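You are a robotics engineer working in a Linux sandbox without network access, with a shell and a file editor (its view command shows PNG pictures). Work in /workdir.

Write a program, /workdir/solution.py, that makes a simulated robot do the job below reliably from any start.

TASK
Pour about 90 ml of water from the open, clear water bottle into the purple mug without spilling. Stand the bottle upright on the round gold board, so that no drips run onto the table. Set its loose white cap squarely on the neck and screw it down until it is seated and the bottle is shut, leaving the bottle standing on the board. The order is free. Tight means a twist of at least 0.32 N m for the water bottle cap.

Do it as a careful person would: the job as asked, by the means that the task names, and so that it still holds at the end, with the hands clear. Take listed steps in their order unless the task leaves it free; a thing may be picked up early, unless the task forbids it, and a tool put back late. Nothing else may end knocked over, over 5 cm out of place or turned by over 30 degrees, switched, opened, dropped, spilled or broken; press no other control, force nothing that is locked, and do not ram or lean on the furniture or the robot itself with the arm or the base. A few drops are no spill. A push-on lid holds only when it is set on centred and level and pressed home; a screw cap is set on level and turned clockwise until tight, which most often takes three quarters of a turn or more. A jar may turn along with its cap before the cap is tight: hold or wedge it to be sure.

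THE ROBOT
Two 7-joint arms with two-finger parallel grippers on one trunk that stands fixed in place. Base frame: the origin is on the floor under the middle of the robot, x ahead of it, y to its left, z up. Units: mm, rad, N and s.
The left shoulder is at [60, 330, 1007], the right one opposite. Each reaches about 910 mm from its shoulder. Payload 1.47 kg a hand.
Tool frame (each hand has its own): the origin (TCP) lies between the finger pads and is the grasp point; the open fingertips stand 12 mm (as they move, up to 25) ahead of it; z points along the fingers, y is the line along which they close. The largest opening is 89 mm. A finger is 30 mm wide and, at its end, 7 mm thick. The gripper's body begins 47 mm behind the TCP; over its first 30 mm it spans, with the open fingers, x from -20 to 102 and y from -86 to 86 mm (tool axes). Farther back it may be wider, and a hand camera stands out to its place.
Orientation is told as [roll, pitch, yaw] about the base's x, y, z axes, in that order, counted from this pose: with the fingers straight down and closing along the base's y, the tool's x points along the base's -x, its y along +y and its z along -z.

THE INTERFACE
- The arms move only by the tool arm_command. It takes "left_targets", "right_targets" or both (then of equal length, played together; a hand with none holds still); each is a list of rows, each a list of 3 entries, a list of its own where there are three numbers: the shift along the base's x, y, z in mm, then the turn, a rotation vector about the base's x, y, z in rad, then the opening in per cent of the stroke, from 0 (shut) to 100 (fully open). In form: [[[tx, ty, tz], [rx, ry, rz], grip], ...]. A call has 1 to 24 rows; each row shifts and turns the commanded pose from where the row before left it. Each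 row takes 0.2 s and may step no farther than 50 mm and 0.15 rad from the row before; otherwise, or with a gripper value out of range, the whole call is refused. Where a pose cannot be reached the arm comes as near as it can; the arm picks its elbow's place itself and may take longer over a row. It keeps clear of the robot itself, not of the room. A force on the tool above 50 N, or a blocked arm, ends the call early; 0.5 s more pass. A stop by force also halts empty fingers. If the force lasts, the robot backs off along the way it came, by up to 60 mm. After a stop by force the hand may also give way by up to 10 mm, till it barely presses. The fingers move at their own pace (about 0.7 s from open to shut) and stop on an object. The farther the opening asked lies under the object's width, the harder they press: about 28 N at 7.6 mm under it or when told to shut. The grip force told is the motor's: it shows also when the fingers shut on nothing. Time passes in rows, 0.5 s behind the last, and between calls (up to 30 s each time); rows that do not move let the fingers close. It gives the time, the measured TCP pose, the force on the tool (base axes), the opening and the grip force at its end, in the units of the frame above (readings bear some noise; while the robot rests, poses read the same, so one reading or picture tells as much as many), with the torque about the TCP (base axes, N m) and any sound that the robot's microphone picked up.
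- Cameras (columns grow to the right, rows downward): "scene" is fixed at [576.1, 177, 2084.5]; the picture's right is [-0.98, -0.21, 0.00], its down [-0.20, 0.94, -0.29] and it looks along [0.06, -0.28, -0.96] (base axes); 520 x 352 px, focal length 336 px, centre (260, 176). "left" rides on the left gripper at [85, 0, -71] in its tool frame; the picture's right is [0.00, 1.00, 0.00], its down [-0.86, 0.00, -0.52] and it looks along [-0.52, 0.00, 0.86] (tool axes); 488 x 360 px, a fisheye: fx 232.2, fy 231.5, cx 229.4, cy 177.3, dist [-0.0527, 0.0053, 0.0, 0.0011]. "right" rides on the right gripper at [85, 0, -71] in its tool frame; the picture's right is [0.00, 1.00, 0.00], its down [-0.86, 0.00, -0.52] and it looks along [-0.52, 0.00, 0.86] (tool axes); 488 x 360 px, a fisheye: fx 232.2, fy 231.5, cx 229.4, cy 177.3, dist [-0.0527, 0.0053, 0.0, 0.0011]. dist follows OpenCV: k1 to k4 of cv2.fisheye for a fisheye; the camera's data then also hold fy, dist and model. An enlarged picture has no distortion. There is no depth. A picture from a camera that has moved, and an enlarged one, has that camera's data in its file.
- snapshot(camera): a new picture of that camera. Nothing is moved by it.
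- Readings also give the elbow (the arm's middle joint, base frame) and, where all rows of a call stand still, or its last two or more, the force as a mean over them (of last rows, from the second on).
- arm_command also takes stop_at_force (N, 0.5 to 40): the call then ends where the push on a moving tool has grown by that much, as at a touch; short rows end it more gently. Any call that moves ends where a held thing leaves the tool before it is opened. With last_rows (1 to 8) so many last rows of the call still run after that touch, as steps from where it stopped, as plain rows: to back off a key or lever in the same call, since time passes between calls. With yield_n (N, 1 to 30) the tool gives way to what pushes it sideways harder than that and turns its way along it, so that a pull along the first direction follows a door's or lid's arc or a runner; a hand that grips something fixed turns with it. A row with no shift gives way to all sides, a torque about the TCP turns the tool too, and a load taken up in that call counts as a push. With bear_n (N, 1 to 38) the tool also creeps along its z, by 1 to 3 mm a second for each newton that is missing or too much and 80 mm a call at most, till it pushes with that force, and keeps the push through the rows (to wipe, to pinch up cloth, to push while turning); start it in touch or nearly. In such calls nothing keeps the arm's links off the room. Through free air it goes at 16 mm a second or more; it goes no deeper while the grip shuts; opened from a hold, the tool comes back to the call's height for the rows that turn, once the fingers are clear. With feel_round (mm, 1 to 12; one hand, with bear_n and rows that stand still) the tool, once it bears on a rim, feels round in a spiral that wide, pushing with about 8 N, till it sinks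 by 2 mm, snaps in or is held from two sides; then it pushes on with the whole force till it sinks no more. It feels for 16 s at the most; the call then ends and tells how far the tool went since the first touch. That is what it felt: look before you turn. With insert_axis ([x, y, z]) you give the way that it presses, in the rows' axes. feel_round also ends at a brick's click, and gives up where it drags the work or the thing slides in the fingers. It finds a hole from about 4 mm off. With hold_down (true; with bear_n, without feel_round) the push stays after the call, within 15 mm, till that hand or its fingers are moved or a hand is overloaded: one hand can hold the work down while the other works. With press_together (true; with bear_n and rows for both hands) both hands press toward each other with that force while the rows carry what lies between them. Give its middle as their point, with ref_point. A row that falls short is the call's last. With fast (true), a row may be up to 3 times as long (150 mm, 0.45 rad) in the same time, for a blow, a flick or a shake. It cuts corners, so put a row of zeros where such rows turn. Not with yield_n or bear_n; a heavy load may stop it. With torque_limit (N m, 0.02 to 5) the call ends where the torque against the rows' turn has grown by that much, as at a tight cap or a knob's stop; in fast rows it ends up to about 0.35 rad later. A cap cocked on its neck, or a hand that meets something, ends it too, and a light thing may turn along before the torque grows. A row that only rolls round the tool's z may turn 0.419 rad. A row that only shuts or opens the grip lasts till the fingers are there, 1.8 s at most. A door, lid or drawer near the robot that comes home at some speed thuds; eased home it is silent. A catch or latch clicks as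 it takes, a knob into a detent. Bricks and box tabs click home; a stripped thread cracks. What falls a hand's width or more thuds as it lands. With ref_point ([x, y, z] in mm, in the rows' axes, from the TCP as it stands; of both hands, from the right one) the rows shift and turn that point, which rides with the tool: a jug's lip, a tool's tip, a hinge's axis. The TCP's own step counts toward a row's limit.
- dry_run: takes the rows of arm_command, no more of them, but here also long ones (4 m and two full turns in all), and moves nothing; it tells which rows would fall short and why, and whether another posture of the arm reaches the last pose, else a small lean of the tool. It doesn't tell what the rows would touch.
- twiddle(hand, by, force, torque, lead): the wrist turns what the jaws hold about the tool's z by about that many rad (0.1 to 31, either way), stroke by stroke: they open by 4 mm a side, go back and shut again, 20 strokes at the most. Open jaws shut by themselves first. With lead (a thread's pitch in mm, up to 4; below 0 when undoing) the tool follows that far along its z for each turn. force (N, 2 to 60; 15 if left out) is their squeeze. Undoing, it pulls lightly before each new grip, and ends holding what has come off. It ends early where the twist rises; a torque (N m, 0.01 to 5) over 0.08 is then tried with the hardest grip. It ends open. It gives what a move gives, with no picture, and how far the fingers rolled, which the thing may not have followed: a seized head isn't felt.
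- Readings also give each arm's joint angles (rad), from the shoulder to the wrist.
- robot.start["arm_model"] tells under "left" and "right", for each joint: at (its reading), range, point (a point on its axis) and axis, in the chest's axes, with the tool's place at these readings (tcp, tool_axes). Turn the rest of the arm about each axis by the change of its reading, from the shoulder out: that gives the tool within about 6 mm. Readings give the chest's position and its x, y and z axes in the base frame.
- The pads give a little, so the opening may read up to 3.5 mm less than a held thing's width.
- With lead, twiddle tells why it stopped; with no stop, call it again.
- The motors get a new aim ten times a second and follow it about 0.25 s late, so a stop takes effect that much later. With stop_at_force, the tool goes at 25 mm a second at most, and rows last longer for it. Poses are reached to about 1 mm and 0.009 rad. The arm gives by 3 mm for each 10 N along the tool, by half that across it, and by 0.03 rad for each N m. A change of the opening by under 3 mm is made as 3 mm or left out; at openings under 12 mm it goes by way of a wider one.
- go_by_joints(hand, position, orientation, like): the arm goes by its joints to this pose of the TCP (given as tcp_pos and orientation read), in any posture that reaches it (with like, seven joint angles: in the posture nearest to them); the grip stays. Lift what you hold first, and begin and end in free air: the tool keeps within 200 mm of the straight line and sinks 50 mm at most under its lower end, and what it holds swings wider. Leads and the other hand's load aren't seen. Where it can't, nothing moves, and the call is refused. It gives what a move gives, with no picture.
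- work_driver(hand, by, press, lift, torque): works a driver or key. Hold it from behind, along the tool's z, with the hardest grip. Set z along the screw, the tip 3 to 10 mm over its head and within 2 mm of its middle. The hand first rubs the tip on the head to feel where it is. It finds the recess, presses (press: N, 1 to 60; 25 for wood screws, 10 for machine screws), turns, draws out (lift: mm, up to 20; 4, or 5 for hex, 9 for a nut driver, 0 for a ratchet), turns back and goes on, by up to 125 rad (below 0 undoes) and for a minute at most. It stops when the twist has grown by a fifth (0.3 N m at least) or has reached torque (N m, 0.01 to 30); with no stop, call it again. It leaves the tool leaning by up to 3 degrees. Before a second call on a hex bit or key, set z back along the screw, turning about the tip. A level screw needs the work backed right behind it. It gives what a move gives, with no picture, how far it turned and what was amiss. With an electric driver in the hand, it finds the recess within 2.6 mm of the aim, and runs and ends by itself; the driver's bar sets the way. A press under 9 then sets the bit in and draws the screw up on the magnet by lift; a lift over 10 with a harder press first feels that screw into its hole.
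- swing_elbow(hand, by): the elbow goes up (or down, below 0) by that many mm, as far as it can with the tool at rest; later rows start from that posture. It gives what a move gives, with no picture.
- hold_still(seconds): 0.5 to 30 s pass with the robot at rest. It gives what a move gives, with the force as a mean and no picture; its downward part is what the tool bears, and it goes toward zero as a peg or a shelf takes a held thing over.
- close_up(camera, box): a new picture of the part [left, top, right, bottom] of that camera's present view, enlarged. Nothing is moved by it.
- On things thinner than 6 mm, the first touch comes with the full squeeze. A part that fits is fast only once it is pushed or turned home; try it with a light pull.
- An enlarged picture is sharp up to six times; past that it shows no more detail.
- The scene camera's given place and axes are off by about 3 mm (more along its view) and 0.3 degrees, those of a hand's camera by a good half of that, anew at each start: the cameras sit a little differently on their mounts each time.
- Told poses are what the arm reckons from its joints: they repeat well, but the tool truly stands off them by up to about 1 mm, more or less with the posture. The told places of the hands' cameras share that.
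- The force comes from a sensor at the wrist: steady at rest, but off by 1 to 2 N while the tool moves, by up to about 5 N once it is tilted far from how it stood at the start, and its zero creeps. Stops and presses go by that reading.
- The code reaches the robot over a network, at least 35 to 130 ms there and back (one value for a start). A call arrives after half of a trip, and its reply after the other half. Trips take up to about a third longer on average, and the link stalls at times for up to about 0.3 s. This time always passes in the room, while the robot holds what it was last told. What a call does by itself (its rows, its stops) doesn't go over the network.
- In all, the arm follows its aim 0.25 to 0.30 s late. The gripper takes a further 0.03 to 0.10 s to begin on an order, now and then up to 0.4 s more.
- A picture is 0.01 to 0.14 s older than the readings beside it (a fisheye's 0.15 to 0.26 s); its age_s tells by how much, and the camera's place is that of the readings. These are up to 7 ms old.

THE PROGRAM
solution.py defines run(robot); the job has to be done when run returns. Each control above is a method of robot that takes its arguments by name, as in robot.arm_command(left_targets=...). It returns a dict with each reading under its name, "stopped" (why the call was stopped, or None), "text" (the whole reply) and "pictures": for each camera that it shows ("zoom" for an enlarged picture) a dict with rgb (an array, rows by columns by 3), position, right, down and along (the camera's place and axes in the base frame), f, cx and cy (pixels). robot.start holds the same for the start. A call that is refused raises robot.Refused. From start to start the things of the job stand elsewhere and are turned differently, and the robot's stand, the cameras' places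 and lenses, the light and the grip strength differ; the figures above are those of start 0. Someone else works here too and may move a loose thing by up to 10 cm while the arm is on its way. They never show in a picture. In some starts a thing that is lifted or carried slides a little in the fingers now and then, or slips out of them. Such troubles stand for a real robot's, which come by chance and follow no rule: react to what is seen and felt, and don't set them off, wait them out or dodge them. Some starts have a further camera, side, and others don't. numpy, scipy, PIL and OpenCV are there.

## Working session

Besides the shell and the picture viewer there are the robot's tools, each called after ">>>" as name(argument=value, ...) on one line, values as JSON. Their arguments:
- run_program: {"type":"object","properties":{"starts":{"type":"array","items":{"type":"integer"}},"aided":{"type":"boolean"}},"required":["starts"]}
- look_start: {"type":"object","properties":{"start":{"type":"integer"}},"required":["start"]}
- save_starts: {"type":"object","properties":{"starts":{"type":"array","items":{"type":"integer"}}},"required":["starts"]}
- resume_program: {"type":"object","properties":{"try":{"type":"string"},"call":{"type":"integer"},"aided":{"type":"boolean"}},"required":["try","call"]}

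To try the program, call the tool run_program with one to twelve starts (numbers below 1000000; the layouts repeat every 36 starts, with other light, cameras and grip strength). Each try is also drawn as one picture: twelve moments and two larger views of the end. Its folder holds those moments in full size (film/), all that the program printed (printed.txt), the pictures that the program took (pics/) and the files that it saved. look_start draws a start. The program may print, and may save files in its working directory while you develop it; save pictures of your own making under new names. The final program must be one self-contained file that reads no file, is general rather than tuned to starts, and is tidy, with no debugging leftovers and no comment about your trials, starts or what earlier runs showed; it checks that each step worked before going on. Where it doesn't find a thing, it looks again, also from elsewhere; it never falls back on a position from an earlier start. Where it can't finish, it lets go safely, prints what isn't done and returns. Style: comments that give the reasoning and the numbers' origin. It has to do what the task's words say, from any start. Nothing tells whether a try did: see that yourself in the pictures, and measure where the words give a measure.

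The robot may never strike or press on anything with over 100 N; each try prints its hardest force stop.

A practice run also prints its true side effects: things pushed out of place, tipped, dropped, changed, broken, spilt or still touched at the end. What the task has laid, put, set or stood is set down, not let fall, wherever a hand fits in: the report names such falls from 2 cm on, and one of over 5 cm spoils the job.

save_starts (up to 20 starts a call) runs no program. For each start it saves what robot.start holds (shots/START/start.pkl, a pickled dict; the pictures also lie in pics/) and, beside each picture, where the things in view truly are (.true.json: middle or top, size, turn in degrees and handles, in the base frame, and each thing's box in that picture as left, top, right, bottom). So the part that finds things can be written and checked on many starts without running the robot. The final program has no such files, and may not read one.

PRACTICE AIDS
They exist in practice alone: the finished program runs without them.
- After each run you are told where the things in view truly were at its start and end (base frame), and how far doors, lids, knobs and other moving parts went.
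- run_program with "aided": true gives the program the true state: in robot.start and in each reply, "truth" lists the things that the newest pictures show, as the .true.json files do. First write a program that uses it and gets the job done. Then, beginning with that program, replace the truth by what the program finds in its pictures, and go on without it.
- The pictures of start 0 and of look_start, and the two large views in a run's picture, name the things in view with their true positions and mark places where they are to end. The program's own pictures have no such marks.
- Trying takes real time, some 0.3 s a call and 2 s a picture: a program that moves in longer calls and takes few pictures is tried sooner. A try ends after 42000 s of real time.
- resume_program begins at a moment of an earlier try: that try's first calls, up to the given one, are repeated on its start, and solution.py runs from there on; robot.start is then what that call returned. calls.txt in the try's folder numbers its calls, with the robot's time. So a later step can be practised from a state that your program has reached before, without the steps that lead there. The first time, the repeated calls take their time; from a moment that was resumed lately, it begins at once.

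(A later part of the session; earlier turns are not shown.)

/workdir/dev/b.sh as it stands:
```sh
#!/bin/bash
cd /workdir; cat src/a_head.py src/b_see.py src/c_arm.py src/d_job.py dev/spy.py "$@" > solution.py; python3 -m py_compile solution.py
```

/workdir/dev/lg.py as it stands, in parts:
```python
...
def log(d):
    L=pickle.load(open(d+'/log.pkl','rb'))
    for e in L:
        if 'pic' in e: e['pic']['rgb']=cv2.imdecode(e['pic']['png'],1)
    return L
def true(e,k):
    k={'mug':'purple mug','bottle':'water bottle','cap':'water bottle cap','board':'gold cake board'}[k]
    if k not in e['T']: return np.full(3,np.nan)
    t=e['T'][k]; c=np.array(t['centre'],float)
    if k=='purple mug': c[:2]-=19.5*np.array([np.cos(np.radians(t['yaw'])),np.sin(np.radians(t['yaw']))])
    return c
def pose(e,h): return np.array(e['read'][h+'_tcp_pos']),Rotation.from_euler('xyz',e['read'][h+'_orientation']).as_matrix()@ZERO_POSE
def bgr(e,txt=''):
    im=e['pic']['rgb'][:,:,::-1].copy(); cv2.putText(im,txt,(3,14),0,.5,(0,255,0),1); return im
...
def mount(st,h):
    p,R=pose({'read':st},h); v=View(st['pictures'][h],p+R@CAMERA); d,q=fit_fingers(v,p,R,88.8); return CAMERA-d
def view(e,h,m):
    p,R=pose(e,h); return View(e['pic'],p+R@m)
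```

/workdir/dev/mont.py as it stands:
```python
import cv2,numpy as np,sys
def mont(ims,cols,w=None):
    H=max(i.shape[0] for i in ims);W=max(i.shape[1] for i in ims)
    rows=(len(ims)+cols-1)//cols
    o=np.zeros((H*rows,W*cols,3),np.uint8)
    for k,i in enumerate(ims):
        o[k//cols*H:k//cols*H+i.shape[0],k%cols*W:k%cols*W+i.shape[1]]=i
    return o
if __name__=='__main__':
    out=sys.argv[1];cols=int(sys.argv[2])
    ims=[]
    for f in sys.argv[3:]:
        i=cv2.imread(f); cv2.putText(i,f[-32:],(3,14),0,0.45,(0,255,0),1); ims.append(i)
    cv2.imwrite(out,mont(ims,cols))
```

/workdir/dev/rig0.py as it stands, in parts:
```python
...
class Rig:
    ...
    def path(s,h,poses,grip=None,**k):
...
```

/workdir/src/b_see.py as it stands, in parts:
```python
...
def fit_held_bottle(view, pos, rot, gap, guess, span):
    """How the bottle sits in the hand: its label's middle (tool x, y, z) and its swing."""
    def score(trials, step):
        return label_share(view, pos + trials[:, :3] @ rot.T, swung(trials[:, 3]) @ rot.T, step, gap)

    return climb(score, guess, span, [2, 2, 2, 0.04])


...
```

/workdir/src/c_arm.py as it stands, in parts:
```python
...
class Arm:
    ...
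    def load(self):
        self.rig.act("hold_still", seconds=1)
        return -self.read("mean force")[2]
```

```bash
cd /workdir && cat > dev/w8.py <<'E'
import sys; sys.path.insert(0,'/workdir/dev')
from lg import *
ims=[]
for s in (7,15,25,31):
    L=log(f'runs/015_start{s}'); st=pickle.load(open(f'shots/{s}/start.pkl','rb')); m=mount(st,'right'); o=[]; sel=[]
    for i,e in enumerate(L):
        if e['name']=='snapshot' and 'see_bottle_in_hand' in e['stack'] and e['args']['camera']=='right':
            p,R=pose(e,'right'); h,q=fit_held_bottle(view(e,'right',m),p,R,e['read']['right_finger_gap'],[0,0,-4,0],[16,2,12,.2]); t=R.T@(true(e,'bottle')-p)+[19.3,0,0]
            print(s,i,e['t'],e['stack'][3],t[[0,2]],'tilt',e['T']['water bottle']['tilt'],'fit',(h*[1,1,1,57])[[0,2,3]],round(q,2),e['read']['right_finger_gap'],e['read']['right_gripper_force']); sel.append(i)
    ims+= [bgr(L[i],f'{s} {i}') for i in (sel[0],sel[len(sel)//2],sel[-1])]
cv2.imwrite('dev/m1.png',mont(ims,3))
E
python3 dev/w8.py
```

```text
7 15 18.2 grasp_bottle [ 0.1 -4.1] tilt 0 fit [ 0.8 -4.5 -0.1] 0.65 57.6 23.2
7 22 26.2 check_hold [ 0.2 -4.8] tilt 0 fit [ 1.2 -4.8  0.1] 0.65 57.6 22.7
7 27 30.8 check_hold [ 0.4 -4. ] tilt 66 fit [ 1.2 -4.6 -0.2] 0.6 57.6 23.2
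7 35 44.2 check_hold [-4.8 -5.6] tilt 66 fit [-5.1 -5.9 -2.9] 0.47 57.6 22.7
7 45 64.9 check_hold [-10.8  -6. ] tilt 5 fit [-13.3  -4.5  -7. ] 0.29 57.1 22.7
7 62 87.7 check_hold [-11.3  -5.7] tilt 1 fit [ -8.8 -11.1  -9.6] 0.3 57.1 22.4
7 65 91.3 check_hold [-10.4  -5.3] tilt 2 fit [-11.9  -5.9  -6.4] 0.28 57.1 22.7
7 82 150.8 check_hold [-10.9  -4. ] tilt 2 fit [ -7.4 -12.6 -11.4] 0.26 57.1 22.4
7 86 154.1 check_hold [-11.4  -4.3] tilt 2 fit [-9.3 -9.  -9.1] 0.24 57.1 22.8
7 88 156.0 check_hold [-10.9  -4.5] tilt 0 fit [ -7.5 -12.8 -11.9] 0.22 57.1 22.3
15 15 18.9 grasp_bottle [ 0.2 -5. ] tilt 0 fit [ 2.2 -5.5  0.3] 0.66 55.9 24.8
15 22 28.5 check_hold [-10.6  -4.9] tilt 3 fit [-10.2  -6.2  -3.4] 0.45 55.2 25.5
15 27 33.1 check_hold [-10.6  -5. ] tilt 66 fit [-9.3 -6.8 -2.9] 0.34 55.2 25.0
15 35 46.5 check_hold [-10.6  -4.1] tilt 66 fit [-10.3  -6.4  -3.4] 0.37 55.2 24.5
15 43 60.3 check_hold [-14.1  -6.7] tilt 66 fit [-16.6  -4.6  -3.2] 0.31 55.2 24.7
15 53 79.4 check_hold [-18.5  -8.7] tilt 10 fit [-17.9 -10.8  -6.6] 0.22 55.2 24.1
25 68 58.5 grasp_bottle [-0.5 -1.1] tilt 0 fit [-0.1 -2.6  0.4] 0.66 56.0 25.3
25 75 66.7 check_hold [-0.2 -0.8] tilt 0 fit [ 0.1 -2.5  0.3] 0.65 56.0 25.8
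25 80 71.7 check_hold [-0.7 -1.3] tilt 66 fit [-0.4 -2.1  0. ] 0.54 56.4 25.9
25 88 87.2 check_hold [-2.5 -3.6] tilt 66 fit [-1.9 -4.6 -0.9] 0.56 56.0 25.2
25 98 108.5 check_hold [-2.8 -3.2] tilt 0 fit [-2.4 -4.2 -1.3] 0.63 56.0 24.8
25 115 129.7 check_hold [-2.5 -2.8] tilt 0 fit [-2.2 -4.3 -1.1] 0.63 56.0 24.8
25 118 133.4 check_hold [-3.3 -3.5] tilt 0 fit [-2.2 -4.4 -1. ] 0.62 56.0 25.3
25 134 176.2 check_hold [-3.  -3.3] tilt 1 fit [-2.2 -4.5 -1.7] 0.57 56.0 24.1
25 138 178.4 check_hold [-2.5 -2.8] tilt 0 fit [-2.1 -4.6 -1.6] 0.58 56.0 24.9
25 140 180.4 check_hold [-3.5 -2.8] tilt 0 fit [-2.3 -4.5 -1.7] 0.58 56.0 24.4
31 15 16.0 grasp_bottle [ 0.3 -1.9] tilt 0 fit [ 0.5 -2.4  0.3] 0.63 57.6 23.1
31 22 24.7 check_hold [-0.3 -1.8] tilt 0 fit [ 0.4 -2.3  0.3] 0.62 57.6 22.8
31 27 29.5 check_hold [ 0.2 -1.5] tilt 66 fit [ 0.  -1.8 -0.4] 0.57 57.6 23.4
31 35 44.7 check_hold [-0.6 -1.5] tilt 66 fit [ 0.1 -1.7 -0.5] 0.57 57.6 23.6
31 43 60.6 check_hold [-0.5 -1.7] tilt 66 fit [ 0.2 -1.8 -0.2] 0.59 57.6 23.9
31 51 75.8 check_hold [ 0.2 -1.7] tilt 66 fit [ 0.4 -2.1 -0.1] 0.62 57.6 23.8
31 61 95.2 check_hold [-0.8 -1.5] tilt 0 fit [-0.2 -1.9 -0.3] 0.65 57.6 23.7
31 77 116.1 check_hold [-0.4 -1.4] tilt 1 fit [ 0.6 -2.3  0.3] 0.62 57.6 23.6
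31 80 120.3 check_hold [ 0.3 -2.3] tilt 0 fit [ 0.5 -2.1  0. ] 0.62 57.6 22.9
31 89 142.1 check_hold [-1.3 -1.6] tilt 1 fit [-0.3 -1.9 -1. ] 0.58 57.6 22.8
31 98 163.6 check_hold [-0.8 -1.5] tilt 3 fit [-0.8 -1.9 -3.3] 0.51 57.6 22.9
31 107 185.1 check_hold [-1.6 -0.3] tilt 5 fit [-1.  -2.4 -5.2] 0.41 57.6 23.1
```

View /workdir/dev/m1.png

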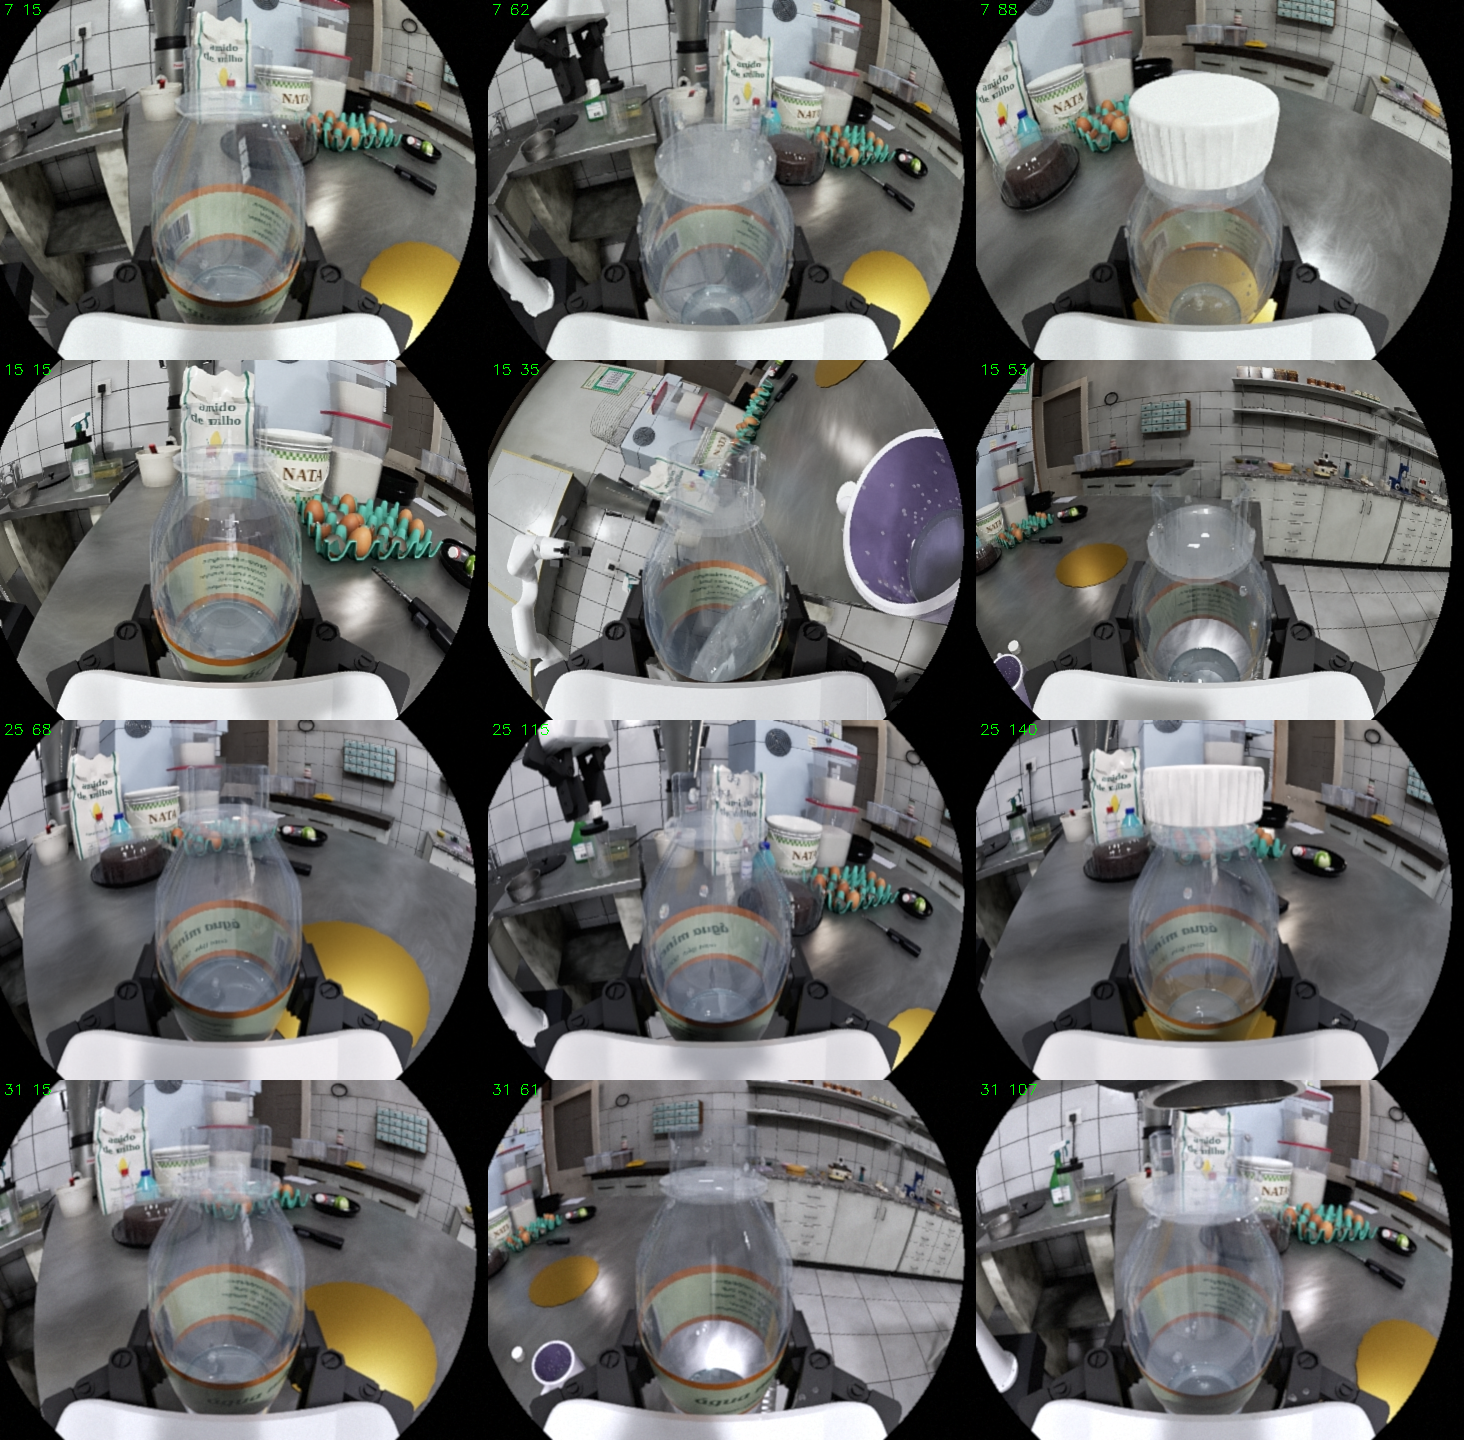

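```bash
cd /workdir && cat > dev/w9.py <<'E'
import sys; sys.path.insert(0,'/workdir/dev')
from lg import *
ims=[]
for s in (5,7,23,25,31):
    L=log(f'runs/015_start{s}'); o=''; sel=[]
    for i,e in enumerate(L):
        if e['name']=='close_up' and 'see_cap_in_hand' in e['stack']:
            p,R=pose(e,'left'); t=R.T@(true(e,'cap')-p); o+=f" {i}:{t[[0,2]]}t{e['T']['water bottle cap']['tilt']}"; sel.append(i)
    print(s,o)
    if s==31: ims+=[cv2.resize(bgr(L[i],f'{s} {i}'),(360,360)) for i in sel[:5]]
L=log('runs/015_start15')
ims+=[cv2.resize(bgr(e,str(i)),(360,360)) for i,e in enumerate(L) if 'pic' in e and i>53][:3]
L=log('runs/013_start2')
e=[e for e in L if e['name']=='snapshot' and 'bottle_is_there' in e['stack']]
ims+=[cv2.resize(bgr(x)[60:330,100:370],(360,360),interpolation=cv2.INTER_CUBIC) for x in e[:2]]
cv2.imwrite('dev/m1.png',mont(ims,5))
E
python3 dev/w9.py; python3 dev/lg.py runs/015_start15 53 70 | cut -c1-170; python3 - <<'E'
import sys; sys.path.insert(0,'/workdir/dev')
from lg import *
L=log('/workdir/runs/015_start15')
for e in L[54:]:
    if e['name'] in('arm_command',): print(e['read']['left_joint angles'])
print(L[-1]['text'][:600])
E
```

```text
5  114:[-0.  19.8]t0 124:[-0.9 19.2]t0 129:[-0.8 19.6]t1
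7  57:[-3.1 21.9]t0 67:[-4.  22.6]t1 72:[-3.  21.1]t2
23  118:[-3.  20.8]t0 128:[-3.2 21.4]t0 133:[-3.2 21.2]t1
25  110:[-3.8 22.7]t0 120:[-3.6 23. ]t0 124:[-3.8 23.1]t0
31  72:[-1.3 18.5]t0 82:[-1.3 18.7]t0 87:[-1.5 18.6]t13 91:[-1.3 18.3]t8 96:[-1.1 18.7]t8 100:[-0.9 17.8]t9 105:[-1.8 18.4]t9 109:[-0.9 17.7]t9 113:[-1.2 18.3]t9
53 79.4 snapshot right see_bottle_in_hand<g<check_hold<carry_to<take_cap< [ 531.8 -481.9 1172.3] [ 0.  -0.1 -2.4] 55.2 B [-37.8   0.1  -8.7] 
54 79.4 dry_run left reaches<cap_approach<grasp_cap<take_cap<do [ 340.1  469.9 1290.2] [ 0.   0.4 -0.3] 88.8 B  
55 84.8 arm_comm left grasp_cap<take_cap<do [ 496.2  -93.5 1037.3] [-0.2  0.3  0. ] 52.9 B  
56 84.8 snapshot left look_closely<cap_is_there<grasp_cap<take_cap<do [ 496.2  -93.5 1037.3] [-0.2  0.3  0. ] 52.9 B [-160.6  356.   -97. ] 
57 84.8 close_up left look_closely<cap_is_there<grasp_cap<take_cap<do [ 496.2  -93.5 1037.3] [-0.2  0.3  0. ] 52.9 B [-160.1  355.1  -97. ] 
58 86.6 arm_comm left grasp_cap<take_cap<do [ 494.9  -94.3 1034.4] [-0.1  0.2 -0.1] 52.9 B  
59 86.6 snapshot left spot_round<spot_cap<search<g<take_cap<do [ 494.9  -94.3 1034.4] [-0.1  0.2 -0.1] 52.9 B [-159.1  355.7 -100.6] 
60 86.6 snapshot scene spot_round<spot_cap<search<g<take_cap<do [ 531.5 -481.4 1172.3] [ 0.4 -0.1 -2.5] 55.2 B [-37.8  -0.3  -8.3] 
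61 86.6 close_up left look_closely<spot_round<spot_cap<search<g<take_cap [ 494.9  -94.3 1034.4] [-0.1  0.2 -0.1] 52.9 B [-159.1  355.7 -100.6] 
62 86.6 close_up left look_closely<spot_round<spot_cap<search<g<take_cap [ 494.9  -94.3 1034.4] [-0.1  0.2 -0.1] 52.9 B [-159.1  355.7 -100.6] 
63 86.6 close_up left look_closely<spot_round<spot_cap<search<g<take_cap [ 494.9  -94.3 1034.4] [-0.1  0.2 -0.1] 52.9 B [-159.1  355.7 -100.6] 
64 86.6 close_up left look_closely<spot_round<spot_cap<search<g<take_cap [ 494.9  -94.3 1034.4] [-0.1  0.2 -0.1] 52.9 B [-159.1  355.7 -100.6] 
65 86.6 close_up scene look_closely<spot_round<spot_cap<search<g<take_cap [ 531.5 -481.4 1172.3] [ 0.4 -0.1 -2.5] 55.2 B [-37.8   0.6  -8.5] 
66 88.9 arm_comm left go_over<search<g<take_cap [ 493.8  -93.9 1132.2] [-0.5 -0.1 -0.3] 52.9 B  
[0.391, 0.545, 0.585, 1.178, -0.291, 1.499, 1.428]
[0.391, 0.545, 0.585, 1.189, -0.291, 1.492, 1.431]
[0.686, 0.84, 0.478, 0.318, -0.382, 2.012, 1.353]
t: 88.9
left_tcp_pos: [493.8, -93.9, 1132.2]
left_orientation: [0.002, -0.005, -2.637]
left_ft_force: [-0.5, -0.1, -0.3]
left_torque: [0.02, -0.07, 0.0]
left_finger_gap: 52.9
left_gripper_force: 0.1
left_joint angles: [0.686, 0.84, 0.478, 0.318, -0.382, 2.012, 1.353]
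left_elbow: [238.4, 153.0, 1167.9]
left hand out of reach, approached as far as the arm can: row 3 (row 3: the arm is stretched; short by 6.0 mm and 0.0 rad)
right_tcp_pos: [531.4, -481.7, 1172.2]
right_orientation: [-3.086, 1.497, 0.252]
right_ft_force: [-0.1, -0.1, -2.2]
right_torque: [-0.01, 0.01, 0.0]
right_finger_gap: 55.2
ri
```

View /workdir/dev/m1.png

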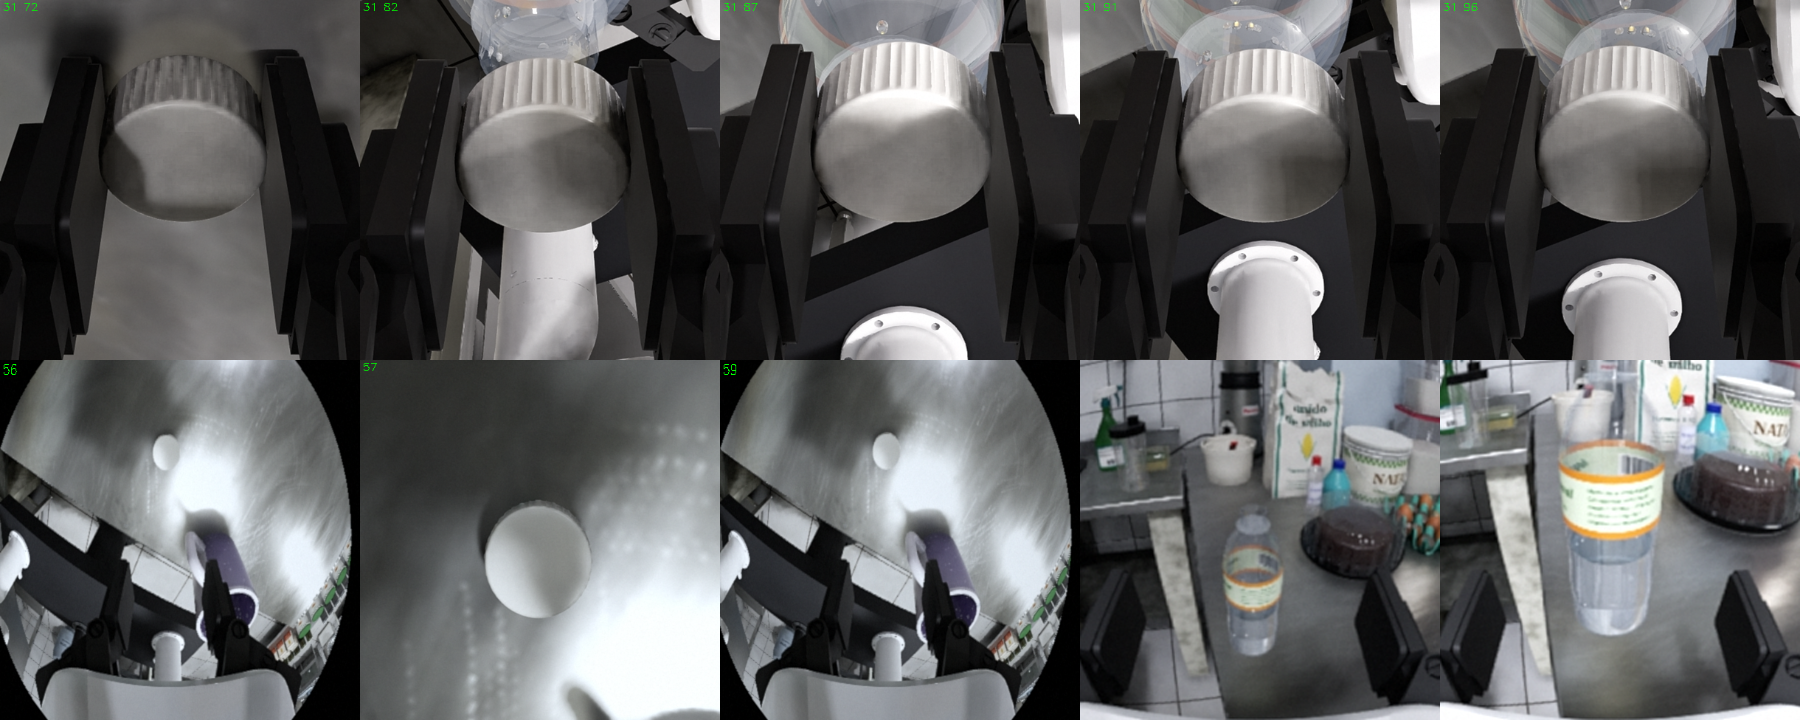

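```bash
cd /workdir && ls runs/015_start31/film | tail -4; tail -8 runs/015_start31/calls.txt | cut -c1-160; cat > dev/x5.py <<'E'
def run(robot):
    for k in range(1):
        r=robot.snapshot(camera='right'); r=robot.close_up(camera='right', box=[150,0,330,150])
E
dev/b.sh dev/x5.py
```

```text
08_116s.png
09_141s.png
10_184s.png
11_222s.png
112 188.3 s arm_command
113 188.4 s snapshot
114 188.5 s close_up
115 189.6 s arm_command
116 190.6 s arm_command
117 217.7 s twiddle
118 218.9 s arm_command
119 221.9 s arm_command
```

>>> resume_program(try="015_start31", call=119, aided=true)

```text
start 31: the program ran to its end; ended at 222 s after 2 calls; force stops 0; side effects: water bottle/cap tipped; water bottle is still touched; picture: runs/016_start31/film.png
truly, at the start (base frame, mm): water bottle middle [614.0, 55.0, 1006.0], turned 2.0 degrees; purple mug middle [528.0, -254.0, 946.0], turned -171.0 degrees; gold cake board middle [803.0, 13.0, 901.0], turned -179.0 degrees
truly, at the end (base frame, mm): water bottle middle [505.0, 109.0, 1034.0], turned 19.0 degrees; purple mug middle [528.0, -254.0, 946.0], turned -171.0 degrees; gold cake board middle [803.0, 13.0, 901.0], turned -179.0 degrees; shaker lid middle [285.0, 830.0, 1093.0], turned 0.0 degrees; clear cake dome middle [732.0, 472.0, 949.0], turned 0.0 degrees; chocolate cake middle [732.0, 472.0, 934.0], turned 0.0 degrees
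truly, parts that move: gas lighter trigger slides from 0 (shut) to 6 (open) mm: -0 at the start, -0 to -0 on the way, -0 at the end
```

```bash
cd /workdir && ls runs/016_start31/pics; python3 dev/mont.py dev/m1.png 2 $(ls runs/016_start31/pics/*.png | tail -2); python3 - <<'E'
import sys; sys.path.insert(0,'/workdir/dev')
from lg import *
L=log('/workdir/runs/015_start31')
print([e['text'] for e in L if e['name']=='twiddle'][0][-500:])
E
```

```text
142_right.json
142_right.png
143_zoom.json
143_zoom.png
right_orientation: [-2.677, 1.571, 1.694]
right_ft_force: [-2.2, -0.6, -0.9]
right_mean force: [-2.15, -0.4, -1.01]
right_torque: [-0.11, 0.15, -0.31]
right_finger_gap: 57.6
right_gripper_force: 22.9
right_joint angles: [0.016, 0.147, 0.604, 2.178, 2.29, 0.876, -2.611]
right_elbow: [145.1, -299.0, 1291.0]
chest position: [-0.1, 0.2, 1007.2]
chest axes: [[1.0, 0.0, 0.0], [0.0, 1.0, 0.0], [0.0, 0.0, 1.0]]
fingers rolled: 2.845
strokes: 4
stopped: the twist at the wrist rose to the torque asked for
```

View /workdir/dev/m1.png

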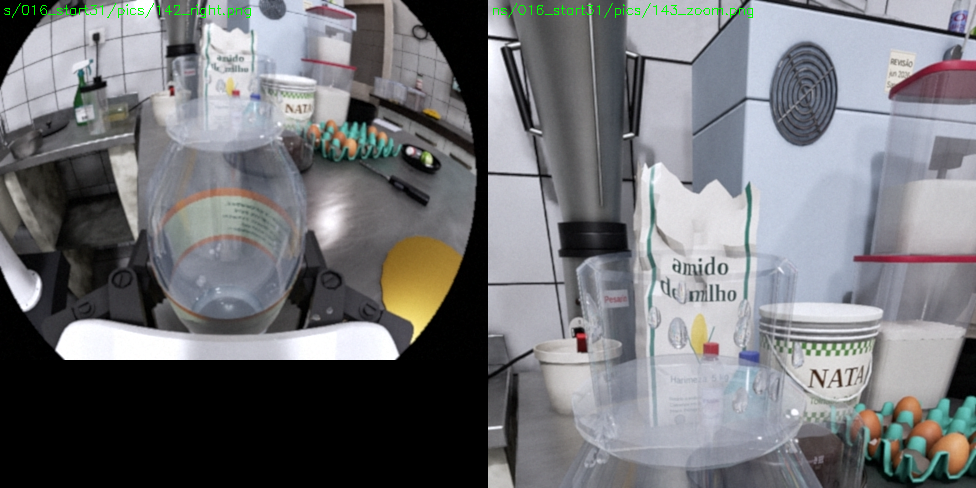

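```bash
cd /workdir && python3 - <<'E'
import sys; sys.path.insert(0,'/workdir/dev')
from lg import *
for d in ('015_start31','015_start7','015_start23','015_start5','013_start35','013_start2'):
  L=log('/workdir/runs/'+d); print(d)
  for i,e in enumerate(L):
    if 'feel_round' in e['args']:
        t=e['text']; pl,_=pose(e,'left'); pr,R=pose(e,'right'); p0,_=pose(L[i-1],'left'); r0,_=pose(L[i-1],'right')
        print(' ',i,round(e['t']-L[i-1]['t'],1),'L',R.T@(pl-p0),'R',R.T@(pr-r0),e['read']['right_ft_force'],[l for l in t.split('\n') if 'first touch' in l],e['stopped'][28:130])
E
```

```text
015_start31Traceback (most recent call last):
  File "<stdin>", line 8, in <module>
TypeError: 'NoneType' object is not subscriptable
```

```bash
cd /workdir && python3 - <<'E'
import sys; sys.path.insert(0,'/workdir/dev')
from lg import *
for d in ('015_start31','015_start7','015_start23','015_start5','013_start35','013_start2'):
  L=log('/workdir/runs/'+d); print(d)
  for i,e in enumerate(L):
    if 'feel_round' in e['args']:
        t=e['text']; pl,_=pose(e,'left'); pr,R=pose(e,'right'); p0,_=pose(L[i-1],'left'); r0,_=pose(L[i-1],'right')
        print(' ',i,round(e['t']-L[i-1]['t'],1),'L',R.T@(pl-p0),'R',R.T@(pr-r0),e['read']['right_ft_force'],[l[-60:] for l in t.split('\n') if 'first touch' in l or 'feel' in l or 'felt' in l],(e['stopped'] or '')[28:110])
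E
```

```text
015_start31
  85 17.4 L [-3.1 -1.4 -4.3] R [-2.1 -1.8 -0.3] [-5.9, -0.7, -9.4] ['the left tool went since the first touch: [-2.9, -3.4, 0.3]'] 
  94 17.4 L [-3.7 -1.1 -5. ] R [-2.3  0.8 -1.3] [-2.6, -2.7, -9.0] ['the left tool went since the first touch: [-2.7, -4.4, -1.0]'] 
  103 17.4 L [-2.5  2.6 -4.2] R [-1.9  2.6 -2.9] [-2.7, -4.9, -8.7] ['the left tool went since the first touch: [0.8, -5.4, -0.3]'] 
015_start7
  70 17.7 L [-12.3   0.2  -1.4] R [-1.9 -0.3  0.6] [-0.5, -0.4, -3.3] ['the left tool went since the first touch: [-1.3, -3.4, -8.8]'] : it sank and bears again, or is held from two sides; the commanded pose is now th
015_start23
  131 18.4 L [-13.   -3.6   2.2] R [-2.5  0.2 -0. ] [0.1, 0.0, -4.2] ['the left tool went since the first touch: [-1.8, 3.1, -9.8]'] : it sank and bears again, or is held from two sides; the commanded pose is now th
015_start5
  127 11.5 L [-10.1  -0.2   2.8] R [-1.2  0.1  0.1] [0.2, -1.1, -0.4] ['the left tool went since the first touch: [0.5, 3.1, -8.2]'] : it sank and bears again, or is held from two sides; the commanded pose is now th
013_start35
  76 12.0 L [-11.2  -0.8  -6.2] R [-1.9  0.3 -0.5] [-0.5, -0.8, -4.6] ['the left tool went since the first touch: [-2.7, -5.6, -8.9]'] : it sank and bears again, or is held from two sides; the commanded pose is now th
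013_start2
  84 8.4 L [-10.3  -0.2  -1.7] R [-1.7  1.  -0.1] [-1.8, 1.5, -5.0] ['the left tool went since the first touch: [-1.2, -1.3, -8.7]'] : it sank and bears again, or is held from two sides; the commanded pose is now th
```

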